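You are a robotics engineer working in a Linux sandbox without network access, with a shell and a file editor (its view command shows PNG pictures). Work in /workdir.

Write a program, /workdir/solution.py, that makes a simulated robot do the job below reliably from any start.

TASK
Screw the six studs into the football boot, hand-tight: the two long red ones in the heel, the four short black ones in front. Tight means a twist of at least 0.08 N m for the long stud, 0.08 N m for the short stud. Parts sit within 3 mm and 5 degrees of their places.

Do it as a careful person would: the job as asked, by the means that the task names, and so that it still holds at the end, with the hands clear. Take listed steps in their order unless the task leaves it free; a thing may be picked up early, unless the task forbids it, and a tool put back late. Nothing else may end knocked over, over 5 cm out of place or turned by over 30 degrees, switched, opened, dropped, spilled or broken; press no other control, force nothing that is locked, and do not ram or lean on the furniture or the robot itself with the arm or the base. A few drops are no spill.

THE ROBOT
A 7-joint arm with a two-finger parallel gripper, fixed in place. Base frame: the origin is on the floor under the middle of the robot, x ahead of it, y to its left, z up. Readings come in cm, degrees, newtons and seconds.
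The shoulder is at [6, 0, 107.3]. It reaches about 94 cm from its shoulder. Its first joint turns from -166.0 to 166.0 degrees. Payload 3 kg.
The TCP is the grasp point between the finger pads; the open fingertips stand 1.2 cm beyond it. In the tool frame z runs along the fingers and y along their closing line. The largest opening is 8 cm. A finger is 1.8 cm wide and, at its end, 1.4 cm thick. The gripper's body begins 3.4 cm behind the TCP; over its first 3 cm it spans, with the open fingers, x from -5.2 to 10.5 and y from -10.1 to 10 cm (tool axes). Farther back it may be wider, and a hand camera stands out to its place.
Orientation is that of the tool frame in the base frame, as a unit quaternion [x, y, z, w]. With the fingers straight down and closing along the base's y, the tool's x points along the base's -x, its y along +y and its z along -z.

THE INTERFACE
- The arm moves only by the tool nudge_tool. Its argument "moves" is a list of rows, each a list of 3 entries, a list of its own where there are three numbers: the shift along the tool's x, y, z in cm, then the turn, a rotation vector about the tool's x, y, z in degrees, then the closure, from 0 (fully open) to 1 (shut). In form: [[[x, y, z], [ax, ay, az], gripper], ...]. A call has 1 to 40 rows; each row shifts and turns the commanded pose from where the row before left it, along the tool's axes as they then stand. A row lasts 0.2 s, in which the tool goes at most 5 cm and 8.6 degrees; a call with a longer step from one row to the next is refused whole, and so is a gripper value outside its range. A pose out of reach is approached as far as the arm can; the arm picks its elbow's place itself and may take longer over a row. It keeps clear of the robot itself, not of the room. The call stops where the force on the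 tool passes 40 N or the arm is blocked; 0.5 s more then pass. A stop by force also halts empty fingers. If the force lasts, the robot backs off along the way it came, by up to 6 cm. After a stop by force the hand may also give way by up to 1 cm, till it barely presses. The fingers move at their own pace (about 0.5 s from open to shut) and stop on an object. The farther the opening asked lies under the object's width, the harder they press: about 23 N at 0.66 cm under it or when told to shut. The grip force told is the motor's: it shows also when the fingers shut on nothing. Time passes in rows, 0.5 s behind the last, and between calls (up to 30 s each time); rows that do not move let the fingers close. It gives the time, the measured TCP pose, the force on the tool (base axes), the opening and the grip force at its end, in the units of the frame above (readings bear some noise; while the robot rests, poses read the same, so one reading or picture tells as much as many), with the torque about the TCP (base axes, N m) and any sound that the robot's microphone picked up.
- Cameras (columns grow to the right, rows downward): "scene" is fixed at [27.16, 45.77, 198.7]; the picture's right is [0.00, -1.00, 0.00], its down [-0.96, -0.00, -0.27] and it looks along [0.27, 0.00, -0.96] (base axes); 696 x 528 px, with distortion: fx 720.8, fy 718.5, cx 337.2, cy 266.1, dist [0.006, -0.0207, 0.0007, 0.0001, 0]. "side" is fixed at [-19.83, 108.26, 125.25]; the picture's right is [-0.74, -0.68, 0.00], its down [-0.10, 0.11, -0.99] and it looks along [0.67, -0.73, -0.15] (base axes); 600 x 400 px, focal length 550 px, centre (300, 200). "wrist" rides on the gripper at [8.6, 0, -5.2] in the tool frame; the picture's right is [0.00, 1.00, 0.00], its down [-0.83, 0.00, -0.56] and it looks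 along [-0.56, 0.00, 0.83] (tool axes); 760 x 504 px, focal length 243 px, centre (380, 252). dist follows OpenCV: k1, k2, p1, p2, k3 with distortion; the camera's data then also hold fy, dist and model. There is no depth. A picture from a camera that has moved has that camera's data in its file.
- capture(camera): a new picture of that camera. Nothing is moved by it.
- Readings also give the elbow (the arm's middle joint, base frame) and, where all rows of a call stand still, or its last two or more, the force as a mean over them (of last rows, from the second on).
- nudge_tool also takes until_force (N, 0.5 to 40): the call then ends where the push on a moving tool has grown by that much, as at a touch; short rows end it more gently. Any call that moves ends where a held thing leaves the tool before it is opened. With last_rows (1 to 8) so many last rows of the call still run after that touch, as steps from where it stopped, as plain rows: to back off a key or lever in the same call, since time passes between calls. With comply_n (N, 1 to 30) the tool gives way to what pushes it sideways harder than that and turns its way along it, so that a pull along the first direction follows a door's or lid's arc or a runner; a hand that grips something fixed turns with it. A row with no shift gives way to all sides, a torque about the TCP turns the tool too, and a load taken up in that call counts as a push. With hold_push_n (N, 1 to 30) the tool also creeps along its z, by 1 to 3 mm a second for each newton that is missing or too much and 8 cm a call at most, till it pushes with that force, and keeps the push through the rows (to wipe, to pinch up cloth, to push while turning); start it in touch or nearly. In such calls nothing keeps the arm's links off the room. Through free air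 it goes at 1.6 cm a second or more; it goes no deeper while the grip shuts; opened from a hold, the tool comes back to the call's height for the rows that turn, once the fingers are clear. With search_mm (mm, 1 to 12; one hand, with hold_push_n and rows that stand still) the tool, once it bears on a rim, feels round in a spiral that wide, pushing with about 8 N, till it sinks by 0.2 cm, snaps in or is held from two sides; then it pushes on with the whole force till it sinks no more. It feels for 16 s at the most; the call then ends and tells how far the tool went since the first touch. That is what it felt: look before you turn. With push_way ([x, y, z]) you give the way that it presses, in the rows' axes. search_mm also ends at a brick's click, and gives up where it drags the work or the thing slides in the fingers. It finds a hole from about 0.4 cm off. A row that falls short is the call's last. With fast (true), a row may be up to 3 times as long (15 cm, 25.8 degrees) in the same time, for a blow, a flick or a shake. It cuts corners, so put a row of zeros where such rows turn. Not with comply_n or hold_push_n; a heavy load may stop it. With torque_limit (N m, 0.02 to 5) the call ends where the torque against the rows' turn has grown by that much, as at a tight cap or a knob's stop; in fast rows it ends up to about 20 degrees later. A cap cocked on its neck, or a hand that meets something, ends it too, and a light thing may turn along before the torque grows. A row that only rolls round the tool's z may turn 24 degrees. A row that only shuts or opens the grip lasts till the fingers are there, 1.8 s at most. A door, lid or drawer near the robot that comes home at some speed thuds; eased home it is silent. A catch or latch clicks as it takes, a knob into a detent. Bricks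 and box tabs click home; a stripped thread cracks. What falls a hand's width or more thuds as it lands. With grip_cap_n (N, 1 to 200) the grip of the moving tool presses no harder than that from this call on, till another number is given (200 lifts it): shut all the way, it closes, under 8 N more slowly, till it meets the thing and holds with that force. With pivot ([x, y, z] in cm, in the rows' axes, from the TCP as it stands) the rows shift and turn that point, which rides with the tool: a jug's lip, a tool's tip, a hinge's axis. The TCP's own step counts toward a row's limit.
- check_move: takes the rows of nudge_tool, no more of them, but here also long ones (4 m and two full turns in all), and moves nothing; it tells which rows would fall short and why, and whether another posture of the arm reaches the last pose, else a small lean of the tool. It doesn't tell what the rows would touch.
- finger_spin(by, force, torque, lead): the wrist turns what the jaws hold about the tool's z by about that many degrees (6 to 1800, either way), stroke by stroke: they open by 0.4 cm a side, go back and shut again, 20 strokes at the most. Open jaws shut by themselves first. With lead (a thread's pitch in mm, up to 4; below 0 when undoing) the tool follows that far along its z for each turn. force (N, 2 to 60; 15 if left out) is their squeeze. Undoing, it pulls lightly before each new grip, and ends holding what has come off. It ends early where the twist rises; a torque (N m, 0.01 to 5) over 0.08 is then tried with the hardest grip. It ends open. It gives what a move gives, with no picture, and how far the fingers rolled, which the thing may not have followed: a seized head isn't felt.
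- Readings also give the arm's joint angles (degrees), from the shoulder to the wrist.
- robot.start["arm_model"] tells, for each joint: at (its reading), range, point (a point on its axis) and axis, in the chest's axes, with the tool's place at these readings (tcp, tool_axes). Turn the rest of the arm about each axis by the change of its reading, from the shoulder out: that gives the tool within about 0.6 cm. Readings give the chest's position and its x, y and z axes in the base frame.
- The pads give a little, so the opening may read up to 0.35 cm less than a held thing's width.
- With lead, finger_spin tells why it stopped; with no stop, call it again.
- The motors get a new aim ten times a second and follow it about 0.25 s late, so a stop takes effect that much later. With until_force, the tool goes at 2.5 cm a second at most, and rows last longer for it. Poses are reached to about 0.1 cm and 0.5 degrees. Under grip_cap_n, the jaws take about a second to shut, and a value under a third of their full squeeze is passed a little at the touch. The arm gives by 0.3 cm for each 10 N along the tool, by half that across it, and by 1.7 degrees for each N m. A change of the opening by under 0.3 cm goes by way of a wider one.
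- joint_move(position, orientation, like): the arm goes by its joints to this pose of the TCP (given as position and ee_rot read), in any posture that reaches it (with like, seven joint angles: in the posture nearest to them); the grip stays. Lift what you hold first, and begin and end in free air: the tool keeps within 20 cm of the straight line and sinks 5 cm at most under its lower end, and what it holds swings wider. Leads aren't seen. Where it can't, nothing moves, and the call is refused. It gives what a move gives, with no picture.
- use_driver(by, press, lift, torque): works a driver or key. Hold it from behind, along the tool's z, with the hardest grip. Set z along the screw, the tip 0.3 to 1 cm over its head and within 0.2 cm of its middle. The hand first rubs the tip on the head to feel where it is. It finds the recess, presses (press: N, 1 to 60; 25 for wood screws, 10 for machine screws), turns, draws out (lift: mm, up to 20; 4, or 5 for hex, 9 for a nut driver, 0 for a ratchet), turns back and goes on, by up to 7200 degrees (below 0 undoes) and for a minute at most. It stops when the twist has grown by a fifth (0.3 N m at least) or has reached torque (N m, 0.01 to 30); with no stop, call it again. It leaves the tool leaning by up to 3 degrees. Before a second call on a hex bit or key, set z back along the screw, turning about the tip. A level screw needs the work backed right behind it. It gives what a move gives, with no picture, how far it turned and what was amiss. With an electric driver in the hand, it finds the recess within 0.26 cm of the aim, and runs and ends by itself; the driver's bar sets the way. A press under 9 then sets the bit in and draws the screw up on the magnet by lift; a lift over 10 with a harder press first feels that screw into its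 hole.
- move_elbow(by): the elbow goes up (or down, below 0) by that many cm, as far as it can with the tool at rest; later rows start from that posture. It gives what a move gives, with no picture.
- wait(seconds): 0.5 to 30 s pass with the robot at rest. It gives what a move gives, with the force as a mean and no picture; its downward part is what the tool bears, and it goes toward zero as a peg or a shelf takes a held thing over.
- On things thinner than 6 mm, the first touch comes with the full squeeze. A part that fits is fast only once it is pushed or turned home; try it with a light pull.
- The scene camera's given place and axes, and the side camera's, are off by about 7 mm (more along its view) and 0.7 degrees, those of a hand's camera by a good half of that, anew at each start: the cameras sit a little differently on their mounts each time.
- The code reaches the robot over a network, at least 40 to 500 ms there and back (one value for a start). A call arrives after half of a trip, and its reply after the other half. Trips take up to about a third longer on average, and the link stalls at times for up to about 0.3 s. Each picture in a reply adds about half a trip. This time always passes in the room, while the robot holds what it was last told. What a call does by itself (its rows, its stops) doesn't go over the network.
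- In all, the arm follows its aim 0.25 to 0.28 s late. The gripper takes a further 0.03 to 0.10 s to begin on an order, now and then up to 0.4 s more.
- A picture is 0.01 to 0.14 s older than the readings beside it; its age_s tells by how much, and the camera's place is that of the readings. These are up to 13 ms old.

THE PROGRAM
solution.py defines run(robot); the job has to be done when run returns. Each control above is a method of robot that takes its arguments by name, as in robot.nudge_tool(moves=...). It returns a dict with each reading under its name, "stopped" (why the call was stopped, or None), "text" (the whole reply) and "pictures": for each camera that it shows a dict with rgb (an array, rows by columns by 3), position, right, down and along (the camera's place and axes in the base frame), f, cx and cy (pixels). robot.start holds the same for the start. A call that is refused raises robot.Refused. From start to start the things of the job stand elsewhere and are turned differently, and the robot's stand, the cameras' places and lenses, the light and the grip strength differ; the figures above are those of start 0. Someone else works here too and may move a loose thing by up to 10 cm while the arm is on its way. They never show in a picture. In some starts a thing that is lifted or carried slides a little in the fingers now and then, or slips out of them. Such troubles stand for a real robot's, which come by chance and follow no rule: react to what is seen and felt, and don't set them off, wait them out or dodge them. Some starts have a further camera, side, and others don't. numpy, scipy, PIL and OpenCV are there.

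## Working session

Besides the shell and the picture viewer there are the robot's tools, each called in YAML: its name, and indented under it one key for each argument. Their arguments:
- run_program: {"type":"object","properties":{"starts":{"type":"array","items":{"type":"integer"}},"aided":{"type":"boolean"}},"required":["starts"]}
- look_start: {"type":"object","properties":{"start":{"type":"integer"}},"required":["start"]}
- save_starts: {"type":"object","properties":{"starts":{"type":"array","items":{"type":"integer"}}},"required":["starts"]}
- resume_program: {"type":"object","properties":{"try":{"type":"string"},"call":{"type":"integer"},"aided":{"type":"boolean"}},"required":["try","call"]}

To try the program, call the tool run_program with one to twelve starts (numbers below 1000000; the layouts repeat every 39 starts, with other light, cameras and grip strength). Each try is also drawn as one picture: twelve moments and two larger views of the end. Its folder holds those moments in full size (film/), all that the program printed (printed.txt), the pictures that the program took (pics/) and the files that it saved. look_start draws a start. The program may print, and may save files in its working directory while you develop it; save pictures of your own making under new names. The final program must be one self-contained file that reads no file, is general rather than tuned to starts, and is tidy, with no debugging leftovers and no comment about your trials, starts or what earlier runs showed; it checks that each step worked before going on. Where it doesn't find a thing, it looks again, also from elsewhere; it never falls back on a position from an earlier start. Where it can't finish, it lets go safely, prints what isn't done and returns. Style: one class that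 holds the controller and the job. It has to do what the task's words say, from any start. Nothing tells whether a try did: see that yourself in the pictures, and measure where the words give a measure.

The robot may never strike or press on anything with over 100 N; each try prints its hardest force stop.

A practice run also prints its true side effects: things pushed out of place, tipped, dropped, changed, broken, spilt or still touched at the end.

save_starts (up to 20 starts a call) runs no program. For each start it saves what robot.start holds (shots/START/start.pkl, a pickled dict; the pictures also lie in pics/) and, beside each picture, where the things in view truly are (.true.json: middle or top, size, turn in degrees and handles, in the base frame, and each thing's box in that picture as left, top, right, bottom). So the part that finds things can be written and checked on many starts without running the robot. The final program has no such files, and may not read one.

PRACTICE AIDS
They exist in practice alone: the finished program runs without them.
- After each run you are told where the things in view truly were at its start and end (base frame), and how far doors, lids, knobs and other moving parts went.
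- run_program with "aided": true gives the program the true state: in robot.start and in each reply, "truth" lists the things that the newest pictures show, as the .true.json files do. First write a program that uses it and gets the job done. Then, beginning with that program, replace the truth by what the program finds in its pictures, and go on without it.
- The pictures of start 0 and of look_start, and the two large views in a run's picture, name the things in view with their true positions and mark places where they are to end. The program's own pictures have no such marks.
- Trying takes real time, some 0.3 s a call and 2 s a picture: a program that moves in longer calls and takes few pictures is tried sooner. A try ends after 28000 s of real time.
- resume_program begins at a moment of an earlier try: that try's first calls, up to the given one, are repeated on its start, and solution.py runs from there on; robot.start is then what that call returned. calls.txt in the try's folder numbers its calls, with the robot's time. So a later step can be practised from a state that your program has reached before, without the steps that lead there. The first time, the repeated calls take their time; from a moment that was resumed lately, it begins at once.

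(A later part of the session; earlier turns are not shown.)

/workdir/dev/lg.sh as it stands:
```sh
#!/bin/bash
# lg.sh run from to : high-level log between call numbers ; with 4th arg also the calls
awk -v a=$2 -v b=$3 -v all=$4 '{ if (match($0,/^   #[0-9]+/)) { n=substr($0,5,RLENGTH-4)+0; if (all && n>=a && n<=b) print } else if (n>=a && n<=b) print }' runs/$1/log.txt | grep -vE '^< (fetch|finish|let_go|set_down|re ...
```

```bash
cd /workdir && grep -B4 "^! .*slipped" runs/019_start8/log.txt runs/019_start7/log.txt -h | grep -v "^! " | cut -c1-165 | sed "s/, /,/g"; W=200 dev/lg.sh 019_start8 0 135 | grep -vE "^(> pick|> let|> recov|! )"
```

```text
< pick_up False [0.3,-0.0,1.24] axis [-0.84,0.0,-0.54] cpu1.2
> set_down [] #51
< plan_set_down [[57.79,42.19,92.55],[[0.46,-0.87,-0.2],[-0.79,-0.5,0.35],[-0.41,0.0,-0.9]  cpu0.6
   #52 t93 nudge r26  p[66.25,25.9,104.47] y-110 l-7.0 F[0.3,0.7,-0.3] M0.03 o0.01 q3 49 q7 -40 stopped in row 18: the held thing left the tool; the commanded po
--
   #98 t173 nudge r1  p[59.3,41.37,95.13] y134 l22.2 F[0.4,0.3,-1.1] M0.0 o3.14 q3 -9 q7 64  
   #99 t176 nudge r9 {'until': 5.0} p[58.37,42.46,91.9] y133 l22.6 F[-0.4,0.2,0.5] M0.03 o3.14 q3 -8 q7 63  
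   #100 t177 nudge r1  p[58.37,42.45,91.91] y133 l22.6 F[0.9,0.4,0.0] M0.01 o1.6 q3 -8 q7 63  
   #101 t180 nudge r6 {'until': 15.0} p[58.26,42.46,94.45] y133 l22.6 F[0.2,-0.2,0.6] M0.02 o0.0 q3 -8 q7 64 stopped in row 6: the held thing left the tool; the 
--
   #148 t264 nudge r6 {'until': 15.0} p[56.48,45.54,94.11] y-34 l37.2 F[-0.4,0.7,0.0] M0.02 o1.82 q3 2 q7 -68  
< pick_up True [0.02,0.0,0.74] axis [0.05,-0.0,-1.0] cpu1.0
> start_thread [0] #148
   #149 t266 nudge r14  p[58.75,40.38,104.49] y-22 l26.9 F[2.6,-2.0,-0.5] M0.01 o0.02 q3 6 q7 -100 stopped in row 7: the held thing left the tool; the commanded 
--
   #307 t548 nudge r6 {'until': 15.0} p[56.15,21.9,95.85] y150 l-15.0 F[0.1,-0.4,0.1] M-0.04 o1.55 q3 -0 q7 72  
< pick_up True [0.22,0.0,1.12] axis [-0.26,-0.0,-0.97] cpu1.0
> start_thread [3] #307
   #308 t550 nudge r9  p[57.83,21.16,104.88] y171 l-11.4 F[0.0,0.0,0.1] M-0.02 o0.0 q3 0 q7 43 stopped in row 7: the held thing left the tool; the commanded pose
--
   #35 t62 nudge r6 {'until': 15.0} p[45.28,45.49,95.59] y-111 l-0.0 F[0.0,0.6,0.4] M0.01 o1.61 q3 2 q7 -20  
< pick_up True [0.02,0.0,0.73] axis [0.0,0.0,-1.0] cpu1.0
> start_thread [0] #35
   #36 t65 nudge r28  p[44.43,50.81,105.18] y-72 l-0.0 F[0.1,0.8,-0.2] M-0.01 o0.08 q3 8 q7 -53 stopped in row 9: the held thing left the tool; the commanded pos
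< calibrate True [-0.12,-0.1,-1.37,-0.07,0.12,0.69][65.53,24.34,100.8]-90.43
< survey [<S [56.28,16.81,92.42] s0.99>,<S [56.24,12.01,92.42] s0.98>,<S [56.31,21.8,92.42] s0.97>,<S [56.19,31.81,92.42] s0.96>,<L [56.73,-2.4,90.92] s0.86>,<L [56.35,27.0,91.92] s0.82>] rack [[56.3,
At the near heel socket: the stud is not where it was
< survey [<L [66.11,-5.67,91.42] s1.10>,<S [56.28,16.81,92.42] s0.97>,<S [56.31,21.8,92.42] s0.97>,<S [56.24,11.81,92.42] s0.97>,<S [56.39,32.0,91.92] s0.95>,<L [56.35,26.8,91.92] s0.80>] rack [[56.3,
< fit_pose <L [66.37,-5.65,90.86] tilt95 az-8 hex19>
< plan_grip {cost: 13.27,place: [67.28,-6.04,91.67],turn: y157 l38,opening: 3.1,direct: False,askew: False} 
< pick_up False [0.3,-0.0,1.24] axis [-0.84,0.0,-0.54]
> set_down [] #51
< plan_set_down [[57.79,42.19,92.55],[[0.46,-0.87,-0.2],[-0.79,-0.5,0.35],[-0.41,0.0,-0.9] 
At the near heel socket: the stud slipped out of the fingers
< survey [<L [66.96,27.33,101.8] s0.97>,<S [56.31,21.8,92.42] s0.96>,<S [56.24,12.01,92.42] s0.96>,<S [56.28,16.81,92.42] s0.95>,<S [56.19,31.81,92.42] s0.92>,<L [56.35,27.0,91.92] s0.76>,<S [86.53,-3
< fit_pose <L [66.89,27.19,101.74] tilt103 az-77 hex22>
< plan_grip {cost: 8.29,place: [66.92,27.07,102.52],turn: y-77 l-22,opening: 3.1,direct: False,askew: False} 
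< pick_up False [0.16,0.0,0.79] axis [0.98,0.0,-0.18]
> set_down [] #82
< plan_set_down [[57.33,42.98,91.73],[[0.35,-0.87,0.35],[-0.61,-0.5,-0.61],[0.71,0.0,-0.7] 
< fit_pose <L [58.01,42.72,91.1] tilt36 az-46 hex-13>
< plan_grip {cost: 1.69,place: [58.34,42.39,91.89],turn: y134 l22,opening: 3.1,direct: True,askew: False} 
At the near heel socket: the stud slipped out of the fingers
< survey [<L [61.85,39.96,90.92] s1.08>,<S [56.31,21.8,92.42] s0.96>,<S [56.28,16.81,92.42] s0.96>,<S [56.24,11.81,92.42] s0.95>,<S [56.19,32.01,91.92] s0.94>,<L [56.35,27.0,91.92] s0.78>] rack [[56.3
< fit_pose <L [61.61,39.93,90.84] tilt99 az136 hex16>
< plan_grip {cost: 8.85,place: [61.49,40.04,91.61],turn: y136 l-22,opening: 3.1,direct: False,askew: False} 
< pick_up False [0.09,0.0,0.73] axis [0.97,0.0,-0.24]
> set_down [] #131
< plan_set_down [[57.12,45.04,91.77],[[-0.57,0.64,-0.51],[0.48,0.77,0.43],[0.67,0.0,-0.74] 
```

```bash
cd /workdir; wc -l src/main.py; sed -n 1,420p src/main.py
```

```text
1282 src/main.py
"""Screws six studs hand-tight into the sole of a football boot.

Lengths are in cm, angles in degrees and places in the robot's base frame. A pose is a
place and a 3 x 3 matrix of axes. The hand's attitude is given by yaw (the heading of its
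camera side) and tilt (about the closing line; above 0 the camera side is raised).
"""
import itertools
from types import SimpleNamespace as Record

import cv2
import numpy as np
from scipy.optimize import least_squares
from scipy.spatial.transform import Rotation

UP = np.array([0.0, 0.0, 1.0])
STILL = [0.0, 0.0, 0.0]


def unit(v):
    return v / np.maximum(np.linalg.norm(v, axis=-1, keepdims=True), 1e-9)


def heading(angle):
    a = np.radians(angle)
    return np.stack([np.cos(a), np.sin(a), np.zeros_like(a)], -1)


def bearing(v):
    return np.degrees(np.arctan2(v[..., 1], v[..., 0]))


def wrap(angle, period=360):
    return (angle + period / 2) % period - period / 2


def ramp(x, zero, one):
    return np.clip((x - zero) / (one - zero), 0, 1)


def rotation(vector):
    return Rotation.from_rotvec(vector, degrees=True).as_matrix()


def turn_between(a, b):
    """The rotation vector from axes a to axes b, in a's own frame."""
    return Rotation.from_matrix(np.swapaxes(a, -1, -2) @ b).as_rotvec(degrees=True)


def attitude(yaw, tilt):
    angles = np.stack(np.broadcast_arrays(yaw, 180.0, tilt), -1)
    return Rotation.from_euler("ZXY", angles, degrees=True).as_matrix()


def combinations(*values):
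    return [a.ravel().astype(float) for a in np.meshgrid(*values, indexing="ij")]


def circle(radius, z, count=18):
    return radius * heading(np.arange(count) * 360 / count) + z * UP


class StudFitter:
    """Finds the boot and the studs, sets fallen studs up, and screws each one in."""

    # The boot, from the middle of its heel sockets: x toward the toe, y away from the robot.
    SOCKETS = np.array([[0, -2.27], [0, 2.27], [12.36, -2.85], [12.36, 2.94],
                        [18.14, -2.94], [18.14, 2.43]])
    SOCKET_NAMES = ["near heel", "far heel", "near middle", "far middle", "near toe", "far toe"]
    SOLE_HEIGHT = 10.78
    BOOT_PARTS = [(4.0, 0.0, 8.3, 4.25, 4.0, SOLE_HEIGHT),     # x, y, half length, half width,
                  (15.5, -0.1, 7.6, 4.95, 4.4, SOLE_HEIGHT),   # corner radius, height
                  (9.45, -0.1, 13.9, 5.35, 0.1, 1.0)]
    RACK = (14.5, 1.8, 1.6)         # half length, half width, height
    CARD_SLOPE, CARD_HEIGHT = 0.5, 27.0

    # A stud, from the underside of its flange (the seat): z toward the tip.
    SHANK, FLANGE, FLANGE_RADIUS, CAP = 0.5, 0.18, 0.975, 0.35
    BODY_TOP = {True: 1.53, False: 1.02}    # long, short
    PITCH = 0.1
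    PROPPED_TILT = 34.5             # a stud also rests on its shank and its flange's rim

    PAD_MIDDLE, PAD_HALF = 0.35, (0.9, 0.85)
    PAD_OVER_SEAT = 0.38            # pads on the hexagon stay this far from the seat
    GRIP_FORCE = 20.0
    TIGHT_TORQUE = 0.16
    STROKE_OPENING = 2.9
    APPROACH = 3.5

    MAP_CORNER, MAP_SIZE, MAP_SCALE = (-32.0, -24.0), (360, 240), 5.0
    CROP, CROP_SCALE, SUBPIXELS = 52, 12.0, 3

    def __init__(self, robot):
        self.robot = robot
        self.reading = robot.start
        self.width = min(robot.start["opening"], 8.0)
        model, chest = robot.start["arm_model"], np.array(robot.start["chest axes"])
        base = np.array(robot.start["chest position"])
        self.arm = Record(at=np.array(model["at"]), range=np.array(model["range"]),
                          points=base + np.array(model["point"]) @ chest,
                          axes=unit(np.array(model["axis"]) @ chest),
                          place=self.place, turn=self.turn)
        self.mount = np.zeros(6)    # correction of the hand camera's place and axes
        self.origin = self.yaw = self.sockets = None
        self.card = self.front = self.rack = self.worktop = self.free_counter = None
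        self.studs = []             # loose studs
        self.held = None
        self.failed_grips = []
        self.rack_shifts = 0
        self.standing = {}          # the studs in sockets: their height and their hexagon's heading
        self.done = set()

    # ------------------------------------------------------------------ readings and moves

    @property
    def place(self):
        return np.array(self.reading["position"], float)

    @property
    def turn(self):
        return Rotation.from_quat(self.reading["ee_rot"]).as_matrix()

    @property
    def closure(self):
        return 1 - self.width / 8

    def nudge(self, rows, **options):
        """Runs rows of (shift, turn); tells whether a guard in the options ended them."""
        moves = [[np.asarray(shift, float).tolist(), np.asarray(turn, float).tolist(), self.closure]
                 for shift, turn in rows]
        for i in range(0, len(moves), 40):
            self.reading = self.robot.nudge_tool(moves=moves[i:i + 40],
                                                 grip_cap_n=self.GRIP_FORCE, **options)
            if self.held and self.reading["opening"] < 0.9:
                self.held = None
                raise RuntimeError("the stud slipped out of the fingers")
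            stopped = self.reading["stopped"]
            if stopped:
                if options and "asked" in stopped or "until_force" in options and "force" in stopped:
                    return True
                raise RuntimeError(stopped)
        return False

    def follow(self, places, turns, **options):
        places, turns = np.vstack([self.place, places]), np.concatenate([[self.turn], turns])
        shifts = np.einsum("nij,ni->nj", turns[:-1], np.diff(places, axis=0))
        return self.nudge(zip(shifts, turn_between(turns[:-1], turns[1:])), **options)

    def glide(self, place, turn=None, step=2.0, **options):
        """Goes in a straight line."""
        twist = np.zeros(3) if turn is None else turn_between(self.turn, turn)
        count = int(max(np.linalg.norm(place - self.place) / step, np.linalg.norm(twist) / 8)) + 1
        part = np.arange(1, count + 1)[:, None] / count
        return self.follow(self.place + part * (place - self.place),
                           self.turn @ rotation(part * twist), **options)

    def settle(self, place, turn, within=0.1):
        for _ in range(3):
            if (np.linalg.norm(place - self.place) < within
                    and np.linalg.norm(turn_between(self.turn, turn)) < 0.7):
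                break
            self.glide(place, turn)

    def set_fingers(self, width):
        self.width = width
        if width:
            self.held = None
        self.nudge([(STILL, STILL)])
        return self.reading["opening"]

    def travel(self, place, turn):
        """Goes to a pose in free air, by the lowest way that clears everything."""
        if abs(self.reading["joint angles"][2]) > 25:
            self.reading = self.robot.move_elbow(by=40)
        ends, turns = np.array([self.place, place]), np.array([self.turn] * 2 + [turn] * 2)
        best = None
        for height in (-20, -4, 4, 7, 11, 16):
            raised = np.c_[ends[:, :2], np.maximum(ends[:, 2], self.origin[2] + height)]
            knots = self.postures(np.vstack([ends[0], raised, ends[1]]), turns)[0]
            joints = np.vstack([np.linspace(a, b, 50) for a, b in zip(knots, knots[1:])])
            points, _, places, axes = self.chain(joints)
            room = np.minimum(self.hand_room(places, axes, self.reading["opening"]).min(0),
                              self.arm_room(points))
            shortfall = max(0, min(1.2, room[0], room[-1]) - 0.15 - room.min())
            if best is None or shortfall < best[0] - 0.05:
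                best = shortfall, room.min(), places, axes
            if not shortfall:
                break
        shortfall, room, places, axes = best
        if shortfall and room < -0.5:
            raise RuntimeError("there is no clear way to the next pose")
        places += np.linspace(ends[0] - places[0], ends[1] - places[-1], len(places))
        axes[0], axes[-1] = self.turn, turn
        effort = np.maximum(np.linalg.norm(np.diff(places, axis=0), axis=1) / 3.8,
                            np.linalg.norm(turn_between(axes[:-1], axes[1:]), axis=1) / 7.5)
        effort = np.r_[0, np.cumsum(effort + 1e-6)]
        marks = np.linspace(0, effort[-1], int(effort[-1]) + 2)[1:]
        index = np.interp(marks, effort, np.arange(len(effort)))
        before = np.minimum(index.astype(int), len(effort) - 2)
        part = (index - before)[:, None]
        self.follow(places[before] + part * (places[before + 1] - places[before]),
                    axes[before] @ rotation(part * turn_between(axes[before], axes[before + 1])))
        if np.linalg.norm(place - self.place) > 1.5:
            raise RuntimeError("the arm fell short of its aim")

    # ------------------------------------------------------------------ reach and clearance

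    def chain(self, joints):
        """Joint points, joint axes and tool poses for rows of joint angles."""
        turn, shift = np.tile(np.eye(3), (len(joints), 1, 1)), np.zeros((len(joints), 3))
        points, axes = [], []
        for j in range(7):
            points.append(turn @ self.arm.points[j] + shift)
            axes.append(turn @ self.arm.axes[j])
            step = rotation(axes[j] * (joints[:, j:j + 1] - self.arm.at[j]))
            turn, shift = step @ turn, points[j] + np.einsum("nij,nj->ni", step, shift - points[j])
        return (np.stack(points, 1), np.stack(axes, 1),
                turn @ self.arm.place + shift, turn @ self.arm.turn)

    def postures(self, places, turns):
        """Elbow-up joint angles for poses, and whether they reach them well within limits."""
        joints = np.tile([0.0, 25, 0, 85, 0, 70, 0], (len(places), 1))
        joints[:, 0] = bearing(places - self.arm.points[0])
        joints[:, 6] = joints[:, 0] + 90 - bearing(turns[:, :, 1])
        low, high = self.arm.range[:6, 0] + 12, self.arm.range[:6, 1] - 12
        low[2:], high[2] = (0, 44, low[4], -15), 0
        for _ in range(20):
            points, axes, place, turn = self.chain(joints)
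            miss = np.hstack([places - place, 15 * np.cross(turn, turns, axis=1).sum(2)])
            effect = np.concatenate([np.cross(axes, place[:, None] - points), 30 * axes], 2)
            effect[:, 2] = 0
            normal = effect @ effect.transpose(0, 2, 1) + 2 * np.eye(7)
            joints += np.clip(np.degrees(np.linalg.solve(normal, effect @ miss[..., None])[..., 0]),
                              -20, 20)
            joints[:, :6] = np.clip(joints[:, :6], low, high)
        middle = self.arm.range[6].mean()
        joints[:, 6] = middle + wrap(joints[:, 6] - middle)
        in_range = abs(joints[:, 6] - middle) < self.arm.range[6, 1] - middle - 14
        return joints, in_range & (np.linalg.norm(miss, axis=1) < 0.1)

    def on_boot(self, x, y, z=0.0):
        x, y, z = (np.asarray(v, float)[..., None] for v in (x, y, z))
        return self.origin + x * heading(self.yaw) + y * heading(self.yaw + 90) + z * UP

    @property
    def counter(self):
        return self.origin[2] - self.SOLE_HEIGHT

    def boot_solids(self):
        return [(self.on_boot(x, y, height - self.SOLE_HEIGHT), self.yaw, length, width, radius)
                for x, y, length, width, radius, height in self.BOOT_PARTS]

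    def solids(self, without=None):
        """Upright rounded blocks: middle of the top, yaw, half length, half width, radius."""
        unmapped_rear = self.on_boot(0, 54, self.CARD_HEIGHT - self.SOLE_HEIGHT), self.yaw, 100, 30, 0.1
        solids = self.boot_solids() + [unmapped_rear] + ([self.rack] if self.rack else [])
        solids += [(stud.middle + 1.1 * UP, 0, 1.15, 1.15, 1.15)
                   for stud in self.studs if stud is not without]
        return solids + [(self.sockets[k] + (self.BODY_TOP[k < 2] + self.CAP) * UP, 0, 1, 1, 1)
                         for k in self.standing]

    def gap(self, points, without=None):
        """The distance of points from the counter, the leaflet and all solids."""
        x, y, z = np.moveaxis(points, -1, 0).astype(np.float32)
        height = z - self.counter
        (ex, ey, _), (nx, ny, _) = self.front
        gap = np.clip((x - ex) * nx + (y - ey) * ny, height, height + 3)
        (ex, ey, _), (nx, ny, _) = self.card
        face = ((ex - x) * nx + (ey - y) * ny + self.CARD_SLOPE * height) / np.hypot(1, self.CARD_SLOPE)
        beside = (x - ex) * ny - (y - ey) * nx
        gap = np.minimum(gap, np.maximum(np.maximum(face, beside), height - self.CARD_HEIGHT))
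        for top, yaw, length, width, radius in self.solids(without):
            (cx, cy, cz), (c, s, _) = top.tolist(), heading(float(yaw)).tolist()
            along = np.maximum(abs((x - cx) * c + (y - cy) * s) - (length - radius), 0)
            across = np.maximum(abs((y - cy) * c - (x - cx) * s) - (width - radius), 0)
            side, over = np.sqrt(along ** 2 + across ** 2) - radius, z - cz
            gap = np.minimum(gap, np.sqrt(np.maximum(side, 0) ** 2 + np.maximum(over, 0) ** 2)
                             + np.minimum(np.maximum(side, over), 0))
        return gap

    def hand_room(self, places, turns, opening, without=None):
        """The clearance of the fingers with their load, and of the rest of the hand."""
        def block(xs, ys, zs, radius):
            x, y, z = combinations(xs, ys, zs)
            return np.c_[x, y, z, np.full(len(x), radius)]

        inner, both, edges = opening / 2, np.array([[-1], [1]]), (-0.9, 0, 0.9)
        fingers = [block(edges, both * (inner + np.array([0, 0.7, 1.4])), (1.2, 0.4), 0.1),
                   block(edges, both * (inner + np.array([0.2, 1.5])), [-0.5], 0.2),
                   block((-1, 1), both * (inner + np.array([0.6, 2.1])), (-1.5, -2.6), 0.3)]
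        if self.held:
            fingers.append([np.r_[self.held.middle, 1.0]])
        rest = [block((-2.2, 0, 2.2), np.linspace(-10.1, 10.1, 13), [-3.4], 0.5),
                block((-2.2, 2.2), np.linspace(-10.1, 10.1, 9), (-7, -10.5), 0.5),
                block((-5.2, -3.7), (-1.8, 0, 1.8), (-4.4, -6.2, -8), 0.5),
                block([0], (0, -4.6), (-13, -16), 5.0), block([0], [0], (-19, -23), 5.4)]
        rest += [block([x], (-1.4, 0, 1.4), [z], 0.7)
                 for x, z in ((9.3, -4.8), (10.6, -6.6), (8.7, -8), (7.1, -6.1), (5, -8.5))]
        return np.array([(self.gap(places[:, None] + balls[:, :3] @ turns.transpose(0, 2, 1), without)
                          - balls[:, 3]).min(1) for balls in map(np.vstack, (fingers, rest))])

    def arm_room(self, points):
        part = np.linspace(0, 1, 5)[:, None]
        return self.gap((1 - part) * points[:, 3:4] + part * points[:, 4:5]).min(1) - 7.5

    def rate(self, places, turns, opening, without=None, approach=None, risk=0.0):
        """Costs of poses for tight room, a stretched arm and a long way; infinite if impossible.
        With risk, a pose may use up that much of the margin around the hand, and a straight wrist."""
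        fingers, rest = self.hand_room(places, turns, opening, without)
        cost = np.where((fingers > 0) & (rest > -risk),
                        0.7 * ramp(fingers, 0.25, 0) + 1.5 * ramp(rest, 1.5, 0) + 8 * ramp(rest, 0, -0.4), np.inf)
        for part in (0,) if approach is None else (0, 1):
            ok = np.flatnonzero(np.isfinite(cost))
            if not len(ok):
                break
            there = (places + part * approach if part else places)[ok]
            joints, reached = self.postures(there, turns[ok])
            reached &= (self.arm_room(self.chain(joints)[0]) > 0) & ((joints[:, 5] > 18) | (risk > 0))
            if part:
                for step in (there, (there + places[ok]) / 2):
                    fingers, rest = self.hand_room(step, turns[ok], opening, without)
                    reached &= (fingers > 0) & (rest > -risk)
            way = abs(joints - self.reading["joint angles"])[:, 3:].max(1)
            cost[ok] += np.where(reached, 0.4 * ramp(joints[:, 3], 65, 44)
                                 + 0.5 * ramp(joints[:, 5], 40, 18) + 2 * ramp(joints[:, 5], 18, 8)
                                 + way / 600, np.inf)
        return cost

    # ------------------------------------------------------------------ pictures

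    def make_view(self, picture):
        """A picture without distortion, with soft maps of its colours."""
        lens = np.array([[picture["f"], 0, picture["cx"] - 0.5],
                         [0, picture.get("fy", picture["f"]), picture["cy"] - 0.5], [0, 0, 1]])
        rgb = np.ascontiguousarray(picture["rgb"])
        if picture.get("dist") is not None:
            rgb = cv2.undistort(rgb, lens, np.asarray(picture["dist"], float))
        rgb = rgb.astype(np.float32)
        logs = np.log(cv2.GaussianBlur(rgb, (0, 0), 0.6) + 6)
        view = Record(rgb=rgb, lens=lens, redness=logs[..., 0] - logs[..., 1],
                      blueness=logs[..., 2] - logs[..., 1],
                      told_eye=np.array(picture["position"], float),
                      told_axes=np.array([picture["right"], picture["down"], picture["along"]], float),
                      place=self.place, turn=self.turn, opening=self.reading["opening"])
        return self.aim_view(view, np.zeros(6))

    @staticmethod
    def aim_view(view, mount):
        view.eye = view.told_eye + mount[:3] @ view.told_axes
        view.axes = rotation(mount[3:]).T @ view.told_axes
        view.matrix = view.lens @ view.axes
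        return view

    def look(self):
        picture = self.robot.capture(camera="wrist")["pictures"]["wrist"]
        return self.aim_view(self.make_view(picture), self.mount)

    @staticmethod
    def project(view, points):
        pixels = (points - view.eye) @ view.matrix.T
        return pixels[..., :2] / np.maximum(pixels[..., 2:], 1e-2)

    @staticmethod
    def on_level(view, pixels, z):
        rays = np.c_[pixels, np.ones(len(pixels))] @ np.linalg.inv(view.matrix).T
        return view.eye + rays * (z - view.eye[2]) / np.minimum(rays[:, 2:], -1e-3)

    def blank_out(self, mask, view, points):
        pixels = np.clip(self.project(view, points), -5000, 5000)
        cv2.fillConvexPoly(mask, cv2.convexHull(np.rint(pixels).astype(np.int32)), 0)

    def past_hand(self, view):
        """The pixels of a hand camera's view that the hand does not cover."""
        mask = np.ones(view.redness.shape, np.float32)
        inner = view.opening / 2 - 0.06
        for side in (-1, 1):
            pad = np.c_[tuple(combinations((-1, 1), (inner, inner + 1.6), (-0.6, 1.3)))]
            root = np.c_[tuple(combinations((-1.2, 1.2), (inner, inner + 2.9), [-3.4]))]
            self.blank_out(mask, view, view.place + (np.vstack([pad, root]) * (1, side, 1)) @ view.turn.T)
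        mask[int(self.project(view, view.place + view.turn @ (2.4, 0, -3.0))[1]):] = 0
        return mask

    def view_pose(self, target, yaw, tilt, distance):
        """The possible pose nearest to the wished one from which the camera sees target."""
        dyaw, dtilt, scale, side = combinations(np.arange(-60, 61, 15), np.arange(-30, 31, 10),
                                                (0.8, 1, 1.25), (0, 0.3))
        turns = attitude(yaw + dyaw, tilt + dtilt)
        sight = unit(np.c_[-0.56 + side, 0 * side, 0.83 + 0 * side]) * distance * scale[:, None]
        places = target - np.einsum("nij,nj->ni", turns, sight + (8.6, 0, -5.2))
        cost = (self.rate(places, turns, self.width) + abs(dyaw) / 25 + abs(dtilt) / 12
                + 4 * abs(scale - 1) + 2 * side)
        if not np.isfinite(cost.min()):
            raise RuntimeError("there is no pose to look from")
        return places[cost.argmin()], turns[cost.argmin()]

    def look_at(self, x, y, z, yaw, tilt, distance):
        """Looks at a place on the boot's map; yaw 0 is from the robot's side."""
        self.travel(*self.view_pose(self.on_boot(x, y, z), self.yaw - 90 + yaw, tilt, distance))
        return self.look()

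    # ------------------------------------------------------------------ the boot

    def rings(self, view, z):
        """Middles and radii of the round gaps in green areas, taken to lie at height z."""
        green = ((view.redness < -0.18) & (view.blueness < -0.1)).astype(np.uint8)
        contours, tree = cv2.findContours(green, cv2.RETR_CCOMP, cv2.CHAIN_APPROX_NONE)
        found = []
        for contour, links in zip(contours, tree[0] if contours else []):
            area = cv2.contourArea(contour)
            if links[3] >= 0 and 15 < area < 4000 and area > 0.8 * cv2.contourArea(cv2.convexHull(contour)):
                edge = self.on_level(view, contour[:, 0], z)[:, :2]
                m = cv2.moments((100 * (edge - edge[0])).astype(np.float32))
                if m["m00"]:
                    found.append([*(edge[0] + np.array([m["m10"], m["m01"]]) / m["m00"] / 100),
                                  np.sqrt(m["m00"] / np.pi) / 100])
        return np.reshape(found, (-1, 3))

    def match_boot(self, view):
        """Finds the pattern of sockets; its size in the picture tells the sole's height."""
        rings = self.rings(view, view.eye[2] - 1)
        spots, pattern = (rings[:, :2] - view.eye[:2]) @ (1, 1j), self.SOCKETS @ (1, 1j)
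```

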